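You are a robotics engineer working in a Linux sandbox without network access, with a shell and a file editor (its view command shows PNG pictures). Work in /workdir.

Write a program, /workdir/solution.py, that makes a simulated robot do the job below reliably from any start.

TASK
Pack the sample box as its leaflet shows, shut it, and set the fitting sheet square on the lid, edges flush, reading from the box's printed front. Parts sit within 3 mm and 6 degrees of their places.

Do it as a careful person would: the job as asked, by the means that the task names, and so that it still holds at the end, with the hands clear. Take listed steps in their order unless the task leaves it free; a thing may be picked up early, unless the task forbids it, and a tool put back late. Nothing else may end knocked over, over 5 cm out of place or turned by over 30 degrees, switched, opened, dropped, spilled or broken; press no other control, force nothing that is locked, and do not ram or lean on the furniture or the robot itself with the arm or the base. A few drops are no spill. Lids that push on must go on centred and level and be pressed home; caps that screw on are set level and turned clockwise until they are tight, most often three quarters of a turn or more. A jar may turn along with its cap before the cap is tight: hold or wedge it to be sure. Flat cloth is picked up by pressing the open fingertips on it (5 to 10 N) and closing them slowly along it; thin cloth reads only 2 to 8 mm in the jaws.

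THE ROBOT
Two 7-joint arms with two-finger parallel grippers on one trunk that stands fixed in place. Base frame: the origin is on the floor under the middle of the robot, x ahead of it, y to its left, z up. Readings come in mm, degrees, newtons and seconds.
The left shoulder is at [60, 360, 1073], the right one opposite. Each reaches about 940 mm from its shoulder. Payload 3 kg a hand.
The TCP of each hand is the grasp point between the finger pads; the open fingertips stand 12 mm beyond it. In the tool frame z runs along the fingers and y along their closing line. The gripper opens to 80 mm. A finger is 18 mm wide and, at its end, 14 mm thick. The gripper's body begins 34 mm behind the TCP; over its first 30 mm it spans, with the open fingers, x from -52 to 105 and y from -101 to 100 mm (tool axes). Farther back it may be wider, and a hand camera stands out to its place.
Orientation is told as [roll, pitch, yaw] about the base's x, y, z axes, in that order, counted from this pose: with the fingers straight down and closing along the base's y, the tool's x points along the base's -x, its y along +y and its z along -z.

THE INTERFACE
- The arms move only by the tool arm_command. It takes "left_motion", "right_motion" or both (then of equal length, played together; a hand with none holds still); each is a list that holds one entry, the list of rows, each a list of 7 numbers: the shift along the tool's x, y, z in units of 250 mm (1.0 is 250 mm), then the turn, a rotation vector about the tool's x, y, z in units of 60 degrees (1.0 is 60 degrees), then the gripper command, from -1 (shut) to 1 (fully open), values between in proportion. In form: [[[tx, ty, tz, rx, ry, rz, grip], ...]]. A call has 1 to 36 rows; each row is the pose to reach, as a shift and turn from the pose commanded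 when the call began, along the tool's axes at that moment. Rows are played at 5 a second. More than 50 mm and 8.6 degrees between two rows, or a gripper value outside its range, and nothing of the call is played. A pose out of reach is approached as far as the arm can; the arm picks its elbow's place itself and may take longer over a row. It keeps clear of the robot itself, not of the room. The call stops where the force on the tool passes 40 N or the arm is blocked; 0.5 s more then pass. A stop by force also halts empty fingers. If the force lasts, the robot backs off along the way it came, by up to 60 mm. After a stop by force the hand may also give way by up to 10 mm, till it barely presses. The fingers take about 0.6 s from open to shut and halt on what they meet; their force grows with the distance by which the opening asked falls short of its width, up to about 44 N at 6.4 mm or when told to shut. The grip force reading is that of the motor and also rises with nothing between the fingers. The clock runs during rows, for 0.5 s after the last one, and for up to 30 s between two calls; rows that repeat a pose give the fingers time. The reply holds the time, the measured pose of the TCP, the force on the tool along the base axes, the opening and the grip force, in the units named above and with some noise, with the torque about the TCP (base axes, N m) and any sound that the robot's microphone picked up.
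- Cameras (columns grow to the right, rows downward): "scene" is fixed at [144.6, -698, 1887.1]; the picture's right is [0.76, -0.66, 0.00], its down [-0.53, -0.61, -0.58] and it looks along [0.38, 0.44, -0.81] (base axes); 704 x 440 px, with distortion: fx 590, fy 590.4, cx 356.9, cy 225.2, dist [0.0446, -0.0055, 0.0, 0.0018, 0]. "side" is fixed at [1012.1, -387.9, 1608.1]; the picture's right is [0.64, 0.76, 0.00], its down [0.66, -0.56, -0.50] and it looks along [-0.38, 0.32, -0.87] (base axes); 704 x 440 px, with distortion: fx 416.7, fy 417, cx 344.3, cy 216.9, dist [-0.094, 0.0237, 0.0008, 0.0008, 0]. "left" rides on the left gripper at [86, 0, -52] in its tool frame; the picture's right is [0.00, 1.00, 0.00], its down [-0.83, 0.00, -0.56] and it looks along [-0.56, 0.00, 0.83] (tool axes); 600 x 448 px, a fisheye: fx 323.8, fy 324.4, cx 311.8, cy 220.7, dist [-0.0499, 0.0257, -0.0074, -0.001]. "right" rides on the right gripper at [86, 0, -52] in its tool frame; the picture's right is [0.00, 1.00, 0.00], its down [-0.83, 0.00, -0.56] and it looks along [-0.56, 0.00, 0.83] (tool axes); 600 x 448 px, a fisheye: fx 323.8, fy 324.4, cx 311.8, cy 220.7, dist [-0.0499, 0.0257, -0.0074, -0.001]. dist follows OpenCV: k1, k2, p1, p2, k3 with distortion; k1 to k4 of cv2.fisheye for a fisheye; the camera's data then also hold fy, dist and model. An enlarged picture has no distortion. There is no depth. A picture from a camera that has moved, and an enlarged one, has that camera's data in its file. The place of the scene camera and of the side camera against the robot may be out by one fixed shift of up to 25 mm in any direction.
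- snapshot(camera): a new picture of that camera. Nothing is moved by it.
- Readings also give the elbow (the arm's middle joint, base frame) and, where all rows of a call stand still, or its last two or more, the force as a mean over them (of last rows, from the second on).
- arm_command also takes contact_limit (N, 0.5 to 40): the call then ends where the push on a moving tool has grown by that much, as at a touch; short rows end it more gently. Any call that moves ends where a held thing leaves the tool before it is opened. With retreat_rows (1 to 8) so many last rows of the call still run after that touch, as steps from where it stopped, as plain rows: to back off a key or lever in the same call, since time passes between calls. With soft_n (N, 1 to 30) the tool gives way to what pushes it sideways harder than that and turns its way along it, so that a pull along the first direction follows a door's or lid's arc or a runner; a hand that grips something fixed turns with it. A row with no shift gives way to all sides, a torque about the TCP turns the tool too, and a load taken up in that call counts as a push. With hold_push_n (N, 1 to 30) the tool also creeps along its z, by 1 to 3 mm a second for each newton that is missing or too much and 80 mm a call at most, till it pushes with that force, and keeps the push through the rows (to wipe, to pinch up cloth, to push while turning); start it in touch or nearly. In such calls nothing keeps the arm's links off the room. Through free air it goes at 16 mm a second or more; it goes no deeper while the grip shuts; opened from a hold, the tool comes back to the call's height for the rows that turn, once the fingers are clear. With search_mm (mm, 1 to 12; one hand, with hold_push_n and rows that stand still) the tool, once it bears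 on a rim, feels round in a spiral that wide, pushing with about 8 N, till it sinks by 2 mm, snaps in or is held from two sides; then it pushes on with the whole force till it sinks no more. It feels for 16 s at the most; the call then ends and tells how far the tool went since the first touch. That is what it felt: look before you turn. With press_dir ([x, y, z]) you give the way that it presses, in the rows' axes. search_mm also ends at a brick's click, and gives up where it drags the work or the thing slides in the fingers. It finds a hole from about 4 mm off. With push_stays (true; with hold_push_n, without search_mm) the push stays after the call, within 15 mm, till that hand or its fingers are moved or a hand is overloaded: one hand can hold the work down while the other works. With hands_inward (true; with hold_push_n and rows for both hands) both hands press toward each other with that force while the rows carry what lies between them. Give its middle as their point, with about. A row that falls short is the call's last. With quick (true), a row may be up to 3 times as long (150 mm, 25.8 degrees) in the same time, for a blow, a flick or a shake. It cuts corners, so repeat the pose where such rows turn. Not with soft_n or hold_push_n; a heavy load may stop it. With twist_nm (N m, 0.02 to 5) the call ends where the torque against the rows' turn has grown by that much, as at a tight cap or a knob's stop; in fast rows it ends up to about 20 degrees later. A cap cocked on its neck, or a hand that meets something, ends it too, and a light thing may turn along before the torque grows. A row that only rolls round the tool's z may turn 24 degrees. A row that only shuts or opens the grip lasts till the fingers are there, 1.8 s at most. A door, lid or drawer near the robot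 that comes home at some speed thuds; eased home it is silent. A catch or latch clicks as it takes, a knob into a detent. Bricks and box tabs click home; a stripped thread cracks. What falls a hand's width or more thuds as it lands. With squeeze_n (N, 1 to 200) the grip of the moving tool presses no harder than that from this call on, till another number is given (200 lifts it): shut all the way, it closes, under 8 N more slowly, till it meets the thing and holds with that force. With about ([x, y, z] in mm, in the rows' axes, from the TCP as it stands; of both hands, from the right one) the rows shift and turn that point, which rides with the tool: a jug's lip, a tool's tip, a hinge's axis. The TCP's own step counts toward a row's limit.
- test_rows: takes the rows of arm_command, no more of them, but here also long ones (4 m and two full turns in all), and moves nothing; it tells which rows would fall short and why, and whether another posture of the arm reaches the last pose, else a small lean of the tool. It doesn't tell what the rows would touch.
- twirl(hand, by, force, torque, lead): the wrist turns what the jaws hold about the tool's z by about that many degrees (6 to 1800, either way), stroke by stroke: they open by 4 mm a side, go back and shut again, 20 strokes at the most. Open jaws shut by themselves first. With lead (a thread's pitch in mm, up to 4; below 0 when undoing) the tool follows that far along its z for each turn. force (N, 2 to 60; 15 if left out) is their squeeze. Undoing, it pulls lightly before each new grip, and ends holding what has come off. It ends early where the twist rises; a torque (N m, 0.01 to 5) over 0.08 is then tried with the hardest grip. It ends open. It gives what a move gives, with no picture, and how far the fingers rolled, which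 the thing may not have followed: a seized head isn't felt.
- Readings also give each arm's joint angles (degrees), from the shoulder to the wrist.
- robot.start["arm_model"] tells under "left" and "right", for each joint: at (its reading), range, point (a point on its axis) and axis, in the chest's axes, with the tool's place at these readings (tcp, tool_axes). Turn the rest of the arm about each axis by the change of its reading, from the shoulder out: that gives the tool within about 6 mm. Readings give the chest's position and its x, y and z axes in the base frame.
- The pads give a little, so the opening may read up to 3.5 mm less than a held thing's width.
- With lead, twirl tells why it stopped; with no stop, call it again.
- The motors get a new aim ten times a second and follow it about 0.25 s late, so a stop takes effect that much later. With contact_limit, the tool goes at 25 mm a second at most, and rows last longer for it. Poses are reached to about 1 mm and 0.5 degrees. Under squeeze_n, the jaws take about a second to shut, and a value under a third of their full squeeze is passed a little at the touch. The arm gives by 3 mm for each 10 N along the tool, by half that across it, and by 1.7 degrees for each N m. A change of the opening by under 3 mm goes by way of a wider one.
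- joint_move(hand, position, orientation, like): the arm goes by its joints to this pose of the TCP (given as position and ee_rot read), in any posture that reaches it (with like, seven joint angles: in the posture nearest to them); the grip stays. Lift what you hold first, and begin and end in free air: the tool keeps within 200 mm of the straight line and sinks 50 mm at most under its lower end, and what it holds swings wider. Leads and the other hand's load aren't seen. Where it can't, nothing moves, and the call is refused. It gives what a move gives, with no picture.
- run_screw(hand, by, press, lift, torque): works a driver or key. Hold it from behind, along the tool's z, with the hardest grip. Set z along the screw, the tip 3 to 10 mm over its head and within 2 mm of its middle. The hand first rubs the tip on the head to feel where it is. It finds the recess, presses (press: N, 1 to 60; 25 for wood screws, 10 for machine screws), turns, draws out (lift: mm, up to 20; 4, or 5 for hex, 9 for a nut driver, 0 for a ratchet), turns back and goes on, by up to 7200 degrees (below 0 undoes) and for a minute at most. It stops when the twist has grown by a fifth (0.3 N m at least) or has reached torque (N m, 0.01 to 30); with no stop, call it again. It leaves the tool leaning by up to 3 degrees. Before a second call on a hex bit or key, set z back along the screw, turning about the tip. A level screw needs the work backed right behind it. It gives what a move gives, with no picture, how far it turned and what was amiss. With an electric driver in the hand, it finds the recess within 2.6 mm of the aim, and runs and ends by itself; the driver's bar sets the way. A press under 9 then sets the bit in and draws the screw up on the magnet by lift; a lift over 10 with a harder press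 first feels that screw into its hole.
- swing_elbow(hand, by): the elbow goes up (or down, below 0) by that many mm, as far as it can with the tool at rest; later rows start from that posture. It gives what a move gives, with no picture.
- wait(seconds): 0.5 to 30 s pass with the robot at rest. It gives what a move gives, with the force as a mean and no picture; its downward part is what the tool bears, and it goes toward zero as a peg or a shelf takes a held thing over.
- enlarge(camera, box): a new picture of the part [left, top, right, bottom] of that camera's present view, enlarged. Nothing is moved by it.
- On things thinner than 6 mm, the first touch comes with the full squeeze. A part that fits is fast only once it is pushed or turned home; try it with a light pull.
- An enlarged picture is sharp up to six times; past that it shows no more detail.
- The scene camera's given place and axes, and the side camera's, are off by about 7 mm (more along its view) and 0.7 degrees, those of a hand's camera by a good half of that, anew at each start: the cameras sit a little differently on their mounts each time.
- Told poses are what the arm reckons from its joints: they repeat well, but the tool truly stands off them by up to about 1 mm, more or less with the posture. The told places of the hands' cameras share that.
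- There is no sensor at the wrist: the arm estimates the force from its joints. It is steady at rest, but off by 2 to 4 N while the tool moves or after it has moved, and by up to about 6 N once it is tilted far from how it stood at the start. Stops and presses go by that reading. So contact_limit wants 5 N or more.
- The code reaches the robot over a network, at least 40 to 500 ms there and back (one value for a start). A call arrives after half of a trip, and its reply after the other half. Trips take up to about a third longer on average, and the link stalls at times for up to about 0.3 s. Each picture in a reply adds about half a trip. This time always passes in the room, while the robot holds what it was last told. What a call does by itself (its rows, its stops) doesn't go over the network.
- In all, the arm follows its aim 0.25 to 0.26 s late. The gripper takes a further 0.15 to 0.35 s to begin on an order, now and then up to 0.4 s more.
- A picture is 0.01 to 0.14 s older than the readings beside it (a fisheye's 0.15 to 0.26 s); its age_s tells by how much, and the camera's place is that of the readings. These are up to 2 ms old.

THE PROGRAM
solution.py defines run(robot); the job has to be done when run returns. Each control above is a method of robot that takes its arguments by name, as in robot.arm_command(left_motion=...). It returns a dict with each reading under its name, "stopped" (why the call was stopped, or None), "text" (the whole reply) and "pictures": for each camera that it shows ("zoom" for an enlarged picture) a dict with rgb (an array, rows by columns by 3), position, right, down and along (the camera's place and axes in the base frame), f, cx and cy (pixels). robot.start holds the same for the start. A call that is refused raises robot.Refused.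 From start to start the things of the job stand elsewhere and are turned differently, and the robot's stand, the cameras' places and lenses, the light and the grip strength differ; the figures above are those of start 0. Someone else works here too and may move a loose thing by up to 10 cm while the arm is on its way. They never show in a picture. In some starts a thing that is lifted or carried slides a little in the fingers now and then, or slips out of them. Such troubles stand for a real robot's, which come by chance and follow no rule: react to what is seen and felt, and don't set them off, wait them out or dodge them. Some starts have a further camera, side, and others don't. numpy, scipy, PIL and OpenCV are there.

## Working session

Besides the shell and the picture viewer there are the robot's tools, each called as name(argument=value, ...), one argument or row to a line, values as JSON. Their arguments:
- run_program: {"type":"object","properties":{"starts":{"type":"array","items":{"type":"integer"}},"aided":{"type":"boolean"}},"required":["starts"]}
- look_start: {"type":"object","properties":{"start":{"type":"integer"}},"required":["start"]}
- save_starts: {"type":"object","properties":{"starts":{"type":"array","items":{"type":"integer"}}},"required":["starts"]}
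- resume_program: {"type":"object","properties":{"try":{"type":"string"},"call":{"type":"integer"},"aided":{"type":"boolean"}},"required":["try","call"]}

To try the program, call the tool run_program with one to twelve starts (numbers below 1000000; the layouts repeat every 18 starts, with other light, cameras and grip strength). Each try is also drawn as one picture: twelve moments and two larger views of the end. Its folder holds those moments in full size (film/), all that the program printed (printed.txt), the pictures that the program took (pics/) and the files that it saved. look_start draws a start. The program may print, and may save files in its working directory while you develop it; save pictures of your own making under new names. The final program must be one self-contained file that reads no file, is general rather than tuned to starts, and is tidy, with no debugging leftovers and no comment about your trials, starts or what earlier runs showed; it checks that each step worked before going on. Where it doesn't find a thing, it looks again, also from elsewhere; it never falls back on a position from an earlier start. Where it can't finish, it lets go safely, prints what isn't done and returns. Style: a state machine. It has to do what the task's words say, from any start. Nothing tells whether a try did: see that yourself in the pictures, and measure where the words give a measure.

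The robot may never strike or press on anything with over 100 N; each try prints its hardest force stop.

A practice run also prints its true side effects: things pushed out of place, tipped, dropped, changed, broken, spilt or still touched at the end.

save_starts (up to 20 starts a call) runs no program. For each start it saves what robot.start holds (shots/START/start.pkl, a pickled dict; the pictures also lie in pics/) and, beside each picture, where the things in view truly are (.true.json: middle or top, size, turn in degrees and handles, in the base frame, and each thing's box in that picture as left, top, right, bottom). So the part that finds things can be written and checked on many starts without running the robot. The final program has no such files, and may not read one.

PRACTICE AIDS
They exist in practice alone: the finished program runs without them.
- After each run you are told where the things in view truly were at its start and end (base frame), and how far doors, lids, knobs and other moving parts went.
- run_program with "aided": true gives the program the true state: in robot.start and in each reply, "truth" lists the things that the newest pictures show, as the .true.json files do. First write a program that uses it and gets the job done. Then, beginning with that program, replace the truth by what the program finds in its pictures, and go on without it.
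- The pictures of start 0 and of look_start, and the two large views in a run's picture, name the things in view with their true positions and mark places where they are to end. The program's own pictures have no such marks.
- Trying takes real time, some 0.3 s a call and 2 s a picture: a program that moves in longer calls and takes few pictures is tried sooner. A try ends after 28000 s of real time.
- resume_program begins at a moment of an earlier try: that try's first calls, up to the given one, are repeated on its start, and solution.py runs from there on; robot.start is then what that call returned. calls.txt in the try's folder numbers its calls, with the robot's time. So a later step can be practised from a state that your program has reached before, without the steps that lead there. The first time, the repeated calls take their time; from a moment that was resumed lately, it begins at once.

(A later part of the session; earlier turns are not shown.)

run_program(
  starts=[98,116,134,152,170,188,100,118,136,154],
  aided=true,
)

```text
start 98: the program ran to its end; ended at 181 s after 112 calls; force stops 0; side effects: none; picture: runs/047_start98/film.png
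truly, at the start (base frame, mm): white sample box middle [621.0, -33.0, 759.0], turned -83.0 degrees; sample rail middle [794.0, -274.0, 740.0], turned 100.0 degrees; large show block middle [716.0, -212.0, 743.0], turned -67.0 degrees; medium show block middle [510.0, -344.0, 741.0], turned 4.0 degrees; small show block middle [621.0, -208.0, 740.0], turned 87.0 degrees; yellow grease pot middle [496.0, -194.0, 744.0], turned -152.0 degrees; white cap pot middle [636.0, -328.0, 743.0], turned 80.0 degrees; orange seal pack middle [569.0, -259.0, 742.0], turned 96.0 degrees; fitting sheet middle [659.0, 192.0, 765.0], turned 5.0 degrees; blue camera head middle [572.0, -438.0, 779.0], turned -90.0 degrees; green magnet head middle [634.0, -438.0, 781.0], turned -90.0 degrees; red probe head middle [696.0, -438.0, 775.0], turned -90.0 degrees; tool block middle [665.0, -438.0, 763.0], turned -90.0 degrees; yellow nozzle head middle [758.0, -438.0, 776.0], turned -90.0 degrees; dock post middle [645.0, -528.0, 775.0], turned -94.0 degrees; dock post middle [745.0, -528.0, 775.0], turned -85.0 degrees
truly, at the end (base frame, mm): white sample box middle [623.0, -32.0, 759.0], turned -83.0 degrees; sample rail middle [670.0, -27.0, 764.0], turned 97.0 degrees; large show block middle [590.0, 19.0, 777.0], turned -96.0 degrees; medium show block middle [626.0, -45.0, 765.0], turned 98.0 degrees; small show block middle [632.0, -103.0, 764.0], turned 97.0 degrees; yellow grease pot middle [496.0, -194.0, 744.0], turned -152.0 degrees; white cap pot middle [636.0, -328.0, 743.0], turned 80.0 degrees; orange seal pack middle [569.0, -259.0, 742.0], turned 96.0 degrees; fitting sheet middle [659.0, 192.0, 765.0], turned 5.0 degrees; blue camera head middle [572.0, -438.0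, 779.0], turned -90.0 degrees; green magnet head middle [634.0, -438.0, 781.0], turned -90.0 degrees; red probe head middle [696.0, -438.0, 775.0], turned -90.0 degrees; dock post middle [645.0, -528.0, 775.0], turned -94.0 degrees; tool block middle [665.0, -438.0, 763.0], turned -90.0 degrees
truly, parts that move: sample box lid turns from 0 (shut) to 150 (open) degrees: 150 at the start, 150 to 150 on the way, 150 at the end
The large block slipped out of the fingers. | Not done: pack the large block, pack the white pot, pack the orange pack, pack the yellow pot, shut the lid, s

start 116: the program ran to its end; ended at 188 s after 117 calls; force stops 0; side effects: none; picture: runs/047_start116/film.png
truly, at the start (base frame, mm): white sample box middle [621.0, -32.0, 759.0], turned -83.0 degrees; sample rail middle [794.0, -274.0, 740.0], turned 100.0 degrees; large show block middle [716.0, -212.0, 743.0], turned -67.0 degrees; medium show block middle [510.0, -344.0, 741.0], turned 4.0 degrees; small show block middle [621.0, -208.0, 740.0], turned 87.0 degrees; yellow grease pot middle [496.0, -194.0, 744.0], turned -152.0 degrees; white cap pot middle [637.0, -328.0, 743.0], turned 80.0 degrees; orange seal pack middle [569.0, -259.0, 742.0], turned 96.0 degrees; fitting sheet middle [659.0, 192.0, 765.0], turned 5.0 degrees; blue camera head middle [572.0, -438.0, 779.0], turned -90.0 degrees; green magnet head middle [634.0, -438.0, 781.0], turned -90.0 degrees; red probe head middle [696.0, -438.0, 775.0], turned -90.0 degrees; tool block middle [665.0, -438.0, 763.0], turned -90.0 degrees; sheet rest middle [659.0, 192.0, 747.0], turned -79.0 degrees; dock post middle [645.0, -528.0, 775.0], turned -94.0 degrees; yellow nozzle head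 middle [758.0, -438.0, 776.0], turned -90.0 degrees
truly, at the end (base frame, mm): white sample box middle [626.0, -32.0, 759.0], turned -82.0 degrees; sample rail middle [671.0, -26.0, 764.0], turned 99.0 degrees; large show block middle [608.0, -104.0, 784.0], turned -146.0 degrees; medium show block middle [627.0, -45.0, 765.0], turned 97.0 degrees; small show block middle [636.0, -103.0, 764.0], turned 98.0 degrees; yellow grease pot middle [496.0, -194.0, 744.0], turned -152.0 degrees; white cap pot middle [637.0, -328.0, 743.0], turned 80.0 degrees; orange seal pack middle [569.0, -259.0, 742.0], turned 96.0 degrees; fitting sheet middle [659.0, 192.0, 765.0], turned 5.0 degrees; blue camera head middle [572.0, -438.0, 779.0], turned -90.0 degrees; green magnet head middle [634.0, -438.0, 781.0], turned -90.0 degrees; red probe head middle [696.0, -438.0, 775.0], turned -90.0 degrees; dock post middle [645.0, -528.0, 775.0], turned -94.0 degrees; tool block middle [665.0, -438.0, 763.0], turned -90.0 degrees
truly, parts that move: sample box lid turns from 0 (shut) to 150 (open) degrees: 150 at the start, 150 to 150 on the way, 150 at the end
The large block slipped out of the fingers. | Not done: pack the large block, pack the white pot, pack the orange pack, pack the yellow pot, shut the lid, s

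start 134: the program ran to its end; ended at 202 s after 113 calls; force stops 0; side effects: none; picture: runs/047_start134/film.png
truly, at the start (base frame, mm): white sample box middle [621.0, -32.0, 759.0], turned -83.0 degrees; sample rail middle [794.0, -274.0, 740.0], turned 100.0 degrees; large show block middle [716.0, -212.0, 743.0], turned -67.0 degrees; medium show block middle [510.0, -344.0, 741.0], turned 4.0 degrees; small show block middle [621.0, -208.0, 740.0], turned 87.0 degrees; yellow grease pot middle [496.0, -194.0, 744.0], turned -152.0 degrees; white cap pot middle [637.0, -328.0, 743.0], turned 80.0 degrees; orange seal pack middle [569.0, -259.0, 742.0], turned 96.0 degrees; fitting sheet middle [659.0, 192.0, 765.0], turned 5.0 degrees; blue camera head middle [572.0, -438.0, 779.0], turned -90.0 degrees; green magnet head middle [634.0, -438.0, 781.0], turned -90.0 degrees; red probe head middle [696.0, -438.0, 775.0], turned -90.0 degrees; tool block middle [665.0, -438.0, 763.0], turned -90.0 degrees; dock post middle [645.0, -528.0, 775.0], turned -94.0 degrees; sheet rest middle [659.0, 192.0, 747.0], turned -79.0 degrees; sample box lid middle [766.0, -13.0, 827.0], turned to 150.0 degrees (shut 0.0, open 150.0)
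truly, at the end (base frame, mm): white sample box middle [625.0, -32.0, 759.0], turned -82.0 degrees; sample rail middle [671.0, -26.0, 764.0], turned 98.0 degrees; large show block middle [591.0, -6.0, 784.0], turned -55.0 degrees; medium show block middle [626.0, -45.0, 765.0], turned 98.0 degrees; small show block middle [634.0, -102.0, 764.0], turned 97.0 degrees; yellow grease pot middle [496.0, -194.0, 744.0], turned -152.0 degrees; white cap pot middle [637.0, -328.0, 743.0], turned 80.0 degrees; orange seal pack middle [569.0, -259.0, 742.0], turned 96.0 degrees; fitting sheet middle [659.0, 192.0, 765.0], turned 5.0 degrees; blue camera head middle [572.0, -438.0, 779.0], turned -90.0 degrees; green magnet head middle [634.0, -438.0, 781.0], turned -90.0 degrees; red probe head middle [696.0, -438.0, 775.0], turned -90.0 degrees; dock post middle [645.0, -528.0, 775.0], turned -94.0 degrees; tool block middle [665.0, -438.0, 763.0], turned -90.0 degrees
truly, parts that move: sample box lid turns from 0 (shut) to 150 (open) degrees: 150 at the start, 150 to 150 on the way, 150 at the end
The large block slipped out of the fingers. | Not done: pack the large block, pack the white pot, pack the orange pack, pack the yellow pot, shut the lid, s

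start 152: the program ran to its end; ended at 127 s after 65 calls; force stops 0; side effects: none; picture: runs/047_start152/film.png
truly, at the start (base frame, mm): white sample box middle [621.0, -32.0, 759.0], turned -83.0 degrees; sample rail middle [794.0, -274.0, 740.0], turned 100.0 degrees; large show block middle [716.0, -212.0, 743.0], turned -67.0 degrees; medium show block middle [510.0, -344.0, 741.0], turned 4.0 degrees; small show block middle [621.0, -208.0, 740.0], turned 87.0 degrees; yellow grease pot middle [496.0, -194.0, 744.0], turned -152.0 degrees; white cap pot middle [637.0, -328.0, 743.0], turned 80.0 degrees; orange seal pack middle [569.0, -259.0, 742.0], turned 96.0 degrees; fitting sheet middle [659.0, 192.0, 765.0], turned 5.0 degrees; sample box lid middle [766.0, -13.0, 827.0], turned to 150.0 degrees (shut 0.0, open 150.0); sheet rest middle [659.0, 192.0, 747.0], turned -79.0 degrees; blue camera head middle [572.0, -438.0, 779.0], turned -90.0 degrees; green magnet head middle [634.0, -438.0, 781.0], turned -90.0 degrees; red probe head middle [696.0, -438.0, 775.0], turned -90.0 degrees; tool block middle [665.0, -438.0, 763.0], turned -90.0 degrees; dock post middle [645.0, -528.0, 775.0], turned -94.0 degrees
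truly, at the end (base frame, mm): white sample box middle [624.0, -32.0, 759.0], turned -82.0 degrees; sample rail middle [670.0, -26.0, 764.0], turned 98.0 degrees; large show block middle [716.0, -212.0, 743.0], turned -67.0 degrees; medium show block middle [510.0, -344.0, 741.0], turned 4.0 degrees; small show block middle [655.0, -104.0, 774.0], turned 156.0 degrees; yellow grease pot middle [496.0, -194.0, 744.0], turned -152.0 degrees; white cap pot middle [637.0, -328.0, 743.0], turned 80.0 degrees; orange seal pack middle [569.0, -259.0, 742.0], turned 96.0 degrees; fitting sheet middle [659.0, 192.0, 765.0], turned 5.0 degrees; blue camera head middle [572.0, -438.0, 779.0], turned -90.0 degrees; green magnet head middle [634.0, -438.0, 781.0], turned -90.0 degrees; red probe head middle [696.0, -438.0, 775.0], turned -90.0 degrees; dock post middle [645.0, -528.0, 775.0], turned -94.0 degrees; tool block middle [665.0, -438.0, 763.0], turned -90.0 degrees
truly, parts that move: sample box lid turns from 0 (shut) to 150 (open) degrees: 150 at the start, 150 to 150 on the way, 150 at the end
The small block slipped out of the fingers. | Not done: pack the small block, pack the medium block, pack the large block, pack the white pot, pack the oran

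start 170: the program ran to its end; ended at 95 s after 41 calls; force stops 0; side effects: none; picture: runs/047_start170/film.png
truly, at the start (base frame, mm): white sample box middle [621.0, -32.0, 759.0], turned -83.0 degrees; sample rail middle [794.0, -274.0, 740.0], turned 100.0 degrees; large show block middle [716.0, -212.0, 743.0], turned -67.0 degrees; medium show block middle [510.0, -344.0, 741.0], turned 4.0 degrees; small show block middle [621.0, -208.0, 740.0], turned 87.0 degrees; yellow grease pot middle [496.0, -194.0, 744.0], turned -152.0 degrees; white cap pot middle [637.0, -328.0, 743.0], turned 80.0 degrees; orange seal pack middle [569.0, -259.0, 742.0], turned 96.0 degrees; fitting sheet middle [659.0, 192.0, 765.0], turned 5.0 degrees; blue camera head middle [572.0, -438.0, 779.0], turned -90.0 degrees; green magnet head middle [634.0, -438.0, 781.0], turned -90.0 degrees; sample box lid middle [766.0, -13.0, 827.0], turned to 150.0 degrees (shut 0.0, open 150.0); red probe head middle [696.0, -438.0, 775.0], turned -90.0 degrees; tool block middle [665.0, -438.0, 763.0], turned -90.0 degrees; dock post middle [645.0, -528.0, 775.0], turned -94.0 degrees; sheet rest middle [659.0, 192.0, 747.0], turned -79.0 degrees
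truly, at the end (base frame, mm): white sample box middle [621.0, -32.0, 759.0], turned -83.0 degrees; sample rail middle [672.0, -53.0, 773.0], turned 99.0 degrees; large show block middle [716.0, -212.0, 743.0], turned -67.0 degrees; medium show block middle [510.0, -344.0, 741.0], turned 4.0 degrees; small show block middle [621.0, -208.0, 740.0], turned 87.0 degrees; yellow grease pot middle [496.0, -194.0, 744.0], turned -152.0 degrees; white cap pot middle [637.0, -328.0, 743.0], turned 80.0 degrees; orange seal pack middle [569.0, -259.0, 742.0], turned 96.0 degrees; fitting sheet middle [659.0, 192.0, 765.0], turned 5.0 degrees; blue camera head middle [572.0, -438.0, 779.0], turned -90.0 degrees; green magnet head middle [634.0, -438.0, 781.0], turned -90.0 degrees; red probe head middle [696.0, -438.0, 775.0], turned -90.0 degrees; dock post middle [645.0, -528.0, 775.0], turned -94.0 degrees; tool block middle [665.0, -438.0, 763.0], turned -90.0 degrees
truly, parts that move: sample box lid turns from 0 (shut) to 150 (open) degrees: 150 at the start, 150 to 150 on the way, 150 at the end
The rail slipped out of the fingers. | Not done: pack the rail, pack the small block, pack the medium block, pack the large block, pack the white pot

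start 188: the program ran to its end; ended at 162 s after 65 calls; force stops 0; side effects: none; picture: runs/047_start188/film.png
truly, at the start (base frame, mm): white sample box middle [621.0, -33.0, 759.0], turned -83.0 degrees; sample rail middle [794.0, -274.0, 740.0], turned 100.0 degrees; large show block middle [716.0, -212.0, 743.0], turned -67.0 degrees; medium show block middle [510.0, -344.0, 741.0], turned 4.0 degrees; small show block middle [621.0, -208.0, 740.0], turned 87.0 degrees; yellow grease pot middle [496.0, -194.0, 744.0], turned -152.0 degrees; white cap pot middle [636.0, -328.0, 743.0], turned 80.0 degrees; orange seal pack middle [569.0, -259.0, 742.0], turned 96.0 degrees; fitting sheet middle [659.0, 192.0, 765.0], turned 5.0 degrees; blue camera head middle [572.0, -438.0, 779.0], turned -90.0 degrees; green magnet head middle [634.0, -438.0, 781.0], turned -90.0 degrees; sheet rest middle [659.0, 192.0, 747.0], turned -79.0 degrees; sample box lid middle [766.0, -14.0, 827.0], turned to 150.0 degrees (shut 0.0, open 150.0); red probe head middle [696.0, -438.0, 775.0], turned -90.0 degrees; tool block middle [665.0, -438.0, 763.0], turned -90.0 degrees; dock post middle [645.0, -528.0, 775.0], turned -94.0 degrees
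truly, at the end (base frame, mm): white sample box middle [621.0, -33.0, 759.0], turned -83.0 degrees; sample rail middle [622.0, -111.0, 789.0], turned -97.0 degrees; large show block middle [715.0, -212.0, 743.0], turned -68.0 degrees; medium show block middle [510.0, -344.0, 741.0], turned 4.0 degrees; small show block middle [621.0, -208.0, 740.0], turned 87.0 degrees; yellow grease pot middle [496.0, -194.0, 744.0], turned -152.0 degrees; white cap pot middle [636.0, -328.0, 743.0], turned 80.0 degrees; orange seal pack middle [569.0, -259.0, 742.0], turned 96.0 degrees; fitting sheet middle [659.0, 192.0, 765.0], turned 5.0 degrees; blue camera head middle [572.0, -438.0, 779.0], turned -90.0 degrees; green magnet head middle [634.0, -438.0, 781.0], turned -90.0 degrees; red probe head middle [696.0, -438.0, 775.0], turned -90.0 degrees; dock post middle [645.0, -528.0, 775.0], turned -94.0 degrees; tool block middle [665.0, -438.0, 763.0], turned -90.0 degrees
truly, parts that move: sample box lid turns from 0 (shut) to 150 (open) degrees: 150 at the start, 150 to 150 on the way, 150 at the end
The rail slipped out of the fingers. | The rail slipped out of the fingers. | Not done: pack the rail, pack the small block, pack the medium block, pack the large block, pack the white pot

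start 100: the program ran to its end; ended at 279 s after 137 calls; force stops 0; side effects: none; picture: runs/047_start100/film.png
truly, at the start (base frame, mm): white sample box middle [596.0, -53.0, 759.0], turned -79.0 degrees; sample rail middle [791.0, -312.0, 740.0], turned -91.0 degrees; large show block middle [691.0, -271.0, 743.0], turned -143.0 degrees; medium show block middle [866.0, -291.0, 741.0], turned -96.0 degrees; small show block middle [597.0, -349.0, 740.0], turned 125.0 degrees; yellow grease pot middle [476.0, -316.0, 744.0], turned -56.0 degrees; white cap pot middle [744.0, -357.0, 743.0], turned -140.0 degrees; orange seal pack middle [585.0, -265.0, 742.0], turned -101.0 degrees; fitting sheet middle [615.0, 190.0, 765.0], turned -17.0 degrees; sample box lid middle [739.0, -25.0, 827.0], turned to 150.0 degrees (shut 0.0, open 150.0); sheet rest middle [615.0, 190.0, 747.0], turned -101.0 degrees; blue camera head middle [572.0, -438.0, 779.0], turned -90.0 degrees; green magnet head middle [634.0, -438.0, 781.0], turned -90.0 degrees; red probe head middle [696.0, -438.0, 775.0], turned -90.0 degrees; tool block middle [665.0, -438.0, 763.0], turned -90.0 degrees; sample box leaflet middle [1013.0, -46.0, 863.0], turned -92.0 degrees
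truly, at the end (base frame, mm): white sample box middle [597.0, -52.0, 759.0], turned -79.0 degrees; sample rail middle [642.0, -43.0, 764.0], turned 101.0 degrees; large show block middle [558.0, -10.0, 775.0], turned -79.0 degrees; medium show block middle [599.0, -66.0, 765.0], turned -79.0 degrees; small show block middle [611.0, -123.0, 764.0], turned -79.0 degrees; yellow grease pot middle [476.0, -316.0, 744.0], turned -56.0 degrees; white cap pot middle [744.0, -357.0, 743.0], turned -140.0 degrees; orange seal pack middle [585.0, -265.0, 742.0], turned -101.0 degrees; fitting sheet middle [615.0, 190.0, 765.0], turned -17.0 degrees; blue camera head middle [572.0, -438.0, 779.0], turned -90.0 degrees; green magnet head middle [634.0, -438.0, 781.0], turned -90.0 degrees; red probe head middle [696.0, -438.0, 775.0], turned -90.0 degrees; dock post middle [645.0, -528.0, 775.0], turned -94.0 degrees; tool block middle [665.0, -438.0, 763.0], turned -90.0 degrees
truly, parts that move: sample box lid turns from 0 (shut) to 150 (open) degrees: 150 at the start, 150 to 150 on the way, 150 at the end
The large block slipped out of the fingers. | The large block slipped out of the fingers. | Not done: pack the large block, pack the white pot, pack the orange pack, pack the yellow pot, shut the lid, s

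start 118: the program ran to its end; ended at 364 s after 215 calls; force stops 0; side effects: none; picture: runs/047_start118/film.png
truly, at the start (base frame, mm): white sample box middle [596.0, -53.0, 759.0], turned -79.0 degrees; sample rail middle [791.0, -312.0, 740.0], turned -91.0 degrees; large show block middle [691.0, -271.0, 743.0], turned -142.0 degrees; medium show block middle [866.0, -290.0, 741.0], turned -96.0 degrees; small show block middle [597.0, -349.0, 740.0], turned 125.0 degrees; yellow grease pot middle [477.0, -316.0, 744.0], turned -56.0 degrees; white cap pot middle [744.0, -357.0, 743.0], turned -140.0 degrees; orange seal pack middle [585.0, -265.0, 742.0], turned -101.0 degrees; fitting sheet middle [615.0, 190.0, 765.0], turned -17.0 degrees; sheet rest middle [615.0, 190.0, 747.0], turned -101.0 degrees; sample box lid middle [739.0, -25.0, 827.0], turned to 150.0 degrees (shut 0.0, open 150.0); blue camera head middle [572.0, -438.0, 779.0], turned -90.0 degrees; green magnet head middle [634.0, -438.0, 781.0], turned -90.0 degrees; red probe head middle [696.0, -438.0, 775.0], turned -90.0 degrees; tool block middle [665.0, -438.0, 763.0], turned -90.0 degrees; dock post middle [645.0, -528.0, 775.0], turned -94.0 degrees
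truly, at the end (base frame, mm): white sample box middle [597.0, -52.0, 759.0], turned -79.0 degrees; sample rail middle [643.0, -44.0, 764.0], turned 101.0 degrees; large show block middle [627.0, -55.0, 789.0], turned -8.0 degrees; medium show block middle [600.0, -65.0, 765.0], turned -79.0 degrees; small show block middle [611.0, -123.0, 764.0], turned -79.0 degrees; yellow grease pot middle [477.0, -316.0, 744.0], turned -56.0 degrees; white cap pot middle [744.0, -357.0, 743.0], turned -140.0 degrees; orange seal pack middle [585.0, -265.0, 742.0], turned -101.0 degrees; fitting sheet middle [615.0, 190.0, 765.0], turned -17.0 degrees; blue camera head middle [572.0, -438.0, 779.0], turned -90.0 degrees; green magnet head middle [634.0, -438.0, 781.0], turned -90.0 degrees; red probe head middle [696.0, -438.0, 775.0], turned -90.0 degrees; dock post middle [645.0, -528.0, 775.0], turned -94.0 degrees; tool block middle [665.0, -438.0, 763.0], turned -90.0 degrees
truly, parts that move: sample box lid turns from 0 (shut) to 150 (open) degrees: 150 at the start, 150 to 150 on the way, 150 at the end
The small block slipped out of the fingers. | The large block slipped out of the fingers. | Not done: pack the large block, pack the white pot, pack the orange pack, pack the yellow pot, shut the lid, s

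start 136: the program ran to its end; ended at 175 s after 89 calls; force stops 0; side effects: none; picture: runs/047_start136/film.png
truly, at the start (base frame, mm): white sample box middle [596.0, -53.0, 759.0], turned -79.0 degrees; sample rail middle [791.0, -312.0, 740.0], turned -91.0 degrees; large show block middle [691.0, -271.0, 743.0], turned -143.0 degrees; medium show block middle [866.0, -291.0, 741.0], turned -96.0 degrees; small show block middle [597.0, -349.0, 740.0], turned 125.0 degrees; yellow grease pot middle [476.0, -316.0, 744.0], turned -56.0 degrees; white cap pot middle [744.0, -357.0, 743.0], turned -140.0 degrees; orange seal pack middle [585.0, -265.0, 742.0], turned -101.0 degrees; fitting sheet middle [615.0, 190.0, 765.0], turned -17.0 degrees; blue camera head middle [572.0, -438.0, 779.0], turned -90.0 degrees; green magnet head middle [634.0, -438.0, 781.0], turned -90.0 degrees; red probe head middle [696.0, -438.0, 775.0], turned -90.0 degrees; sheet rest middle [615.0, 190.0, 747.0], turned -101.0 degrees; tool block middle [665.0, -438.0, 763.0], turned -90.0 degrees; sample box lid middle [739.0, -25.0, 827.0], turned to 150.0 degrees (shut 0.0, open 150.0); dock post middle [645.0, -528.0, 775.0], turned -94.0 degrees
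truly, at the end (base frame, mm): white sample box middle [600.0, -52.0, 759.0], turned -79.0 degrees; sample rail middle [644.0, -43.0, 764.0], turned 101.0 degrees; large show block middle [691.0, -271.0, 743.0], turned -143.0 degrees; medium show block middle [638.0, -95.0, 785.0], turned 16.0 degrees; small show block middle [614.0, -122.0, 764.0], turned -79.0 degrees; yellow grease pot middle [476.0, -316.0, 744.0], turned -56.0 degrees; white cap pot middle [744.0, -357.0, 743.0], turned -140.0 degrees; orange seal pack middle [585.0, -265.0, 742.0], turned -101.0 degrees; fitting sheet middle [615.0, 190.0, 765.0], turned -17.0 degrees; blue camera head middle [572.0, -438.0, 779.0], turned -90.0 degrees; green magnet head middle [634.0, -438.0, 781.0], turned -90.0 degrees; red probe head middle [696.0, -438.0, 775.0], turned -90.0 degrees; dock post middle [645.0, -528.0, 775.0], turned -94.0 degrees; tool block middle [665.0, -438.0, 763.0], turned -90.0 degrees
truly, parts that move: sample box lid turns from 0 (shut) to 150 (open) degrees: 150 at the start, 150 to 150 on the way, 150 at the end
The medium block slipped out of the fingers. | Not done: pack the medium block, pack the large block, pack the white pot, pack the orange pack, pack the yell

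start 154: the program ran to its end; ended at 261 s after 164 calls; force stops 0; side effects: none; picture: runs/047_start154/film.png
truly, at the start (base frame, mm): white sample box middle [596.0, -53.0, 759.0], turned -79.0 degrees; sample rail middle [791.0, -312.0, 740.0], turned -91.0 degrees; large show block middle [691.0, -271.0, 743.0], turned -142.0 degrees; medium show block middle [866.0, -290.0, 741.0], turned -96.0 degrees; small show block middle [597.0, -349.0, 740.0], turned 125.0 degrees; yellow grease pot middle [477.0, -316.0, 744.0], turned -56.0 degrees; white cap pot middle [744.0, -357.0, 743.0], turned -140.0 degrees; orange seal pack middle [585.0, -265.0, 742.0], turned -101.0 degrees; fitting sheet middle [615.0, 190.0, 765.0], turned -17.0 degrees; sheet rest middle [615.0, 190.0, 747.0], turned -101.0 degrees; sample box lid middle [739.0, -25.0, 827.0], turned to 150.0 degrees (shut 0.0, open 150.0); blue camera head middle [572.0, -438.0, 779.0], turned -90.0 degrees; green magnet head middle [634.0, -438.0, 781.0], turned -90.0 degrees; tool block middle [665.0, -438.0, 763.0], turned -90.0 degrees; red probe head middle [696.0, -438.0, 775.0], turned -90.0 degrees; dock post middle [645.0, -528.0, 775.0], turned -94.0 degrees
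truly, at the end (base frame, mm): white sample box middle [598.0, -56.0, 759.0], turned -79.0 degrees; sample rail middle [643.0, -46.0, 764.0], turned 102.0 degrees; large show block middle [586.0, 1.0, 767.0], turned -78.0 degrees; medium show block middle [600.0, -68.0, 765.0], turned -79.0 degrees; small show block middle [613.0, -127.0, 764.0], turned -78.0 degrees; yellow grease pot middle [477.0, -316.0, 744.0], turned -56.0 degrees; white cap pot middle [563.0, -126.0, 767.0], turned 145.0 degrees; orange seal pack middle [589.0, -66.0, 789.0], turned 107.0 degrees; fitting sheet middle [615.0, 190.0, 765.0], turned -17.0 degrees; blue camera head middle [572.0, -438.0, 779.0], turned -90.0 degrees; green magnet head middle [634.0, -438.0, 781.0], turned -90.0 degrees; red probe head middle [696.0, -438.0, 775.0], turned -90.0 degrees; dock post middle [645.0, -528.0, 775.0], turned -94.0 degrees; tool block middle [665.0, -438.0, 763.0], turned -90.0 degrees
truly, parts that move: sample box lid turns from 0 (shut) to 150 (open) degrees: 150 at the start, 150 to 150 on the way, 150 at the end
The orange pack slipped out of the fingers. | Not done: pack the orange pack, pack the yellow pot, shut the lid, set the sheet on the lid
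```

```bash
cd /workdir && ls && wc -l src/* && ls runs | tail -15 && cat mk.sh
```

```text
__pycache__
build.py
exp
mk.sh
pics
runs
shots
solution.py
src
start0
tools
   333 src/10_base.py
   349 src/20_things.py
   279 src/30_vision.py
   375 src/40_scene.py
   357 src/50_plan.py
   694 src/60_job.py
  2387 total
046_start85
046_start86
046_start87
046_start88
046_start89
047_start100
047_start116
047_start118
047_start134
047_start136
047_start152
047_start154
047_start170
047_start188
047_start98
cd /workdir
python3 - "$@" <<'P'
import sys,glob
parts=[open(f).read().strip('\n') for f in sorted(glob.glob('src/*.py'))]
open('build.py','w').write('\n\n\n'.join(parts)+'\n')
parts+=[open(f'exp/{n}.py').read().strip('\n') for n in sys.argv[1:]]
open('solution.py','w').write('\n\n\n'.join(parts)+'\n')
P
python3 -m py_compile solution.py
```

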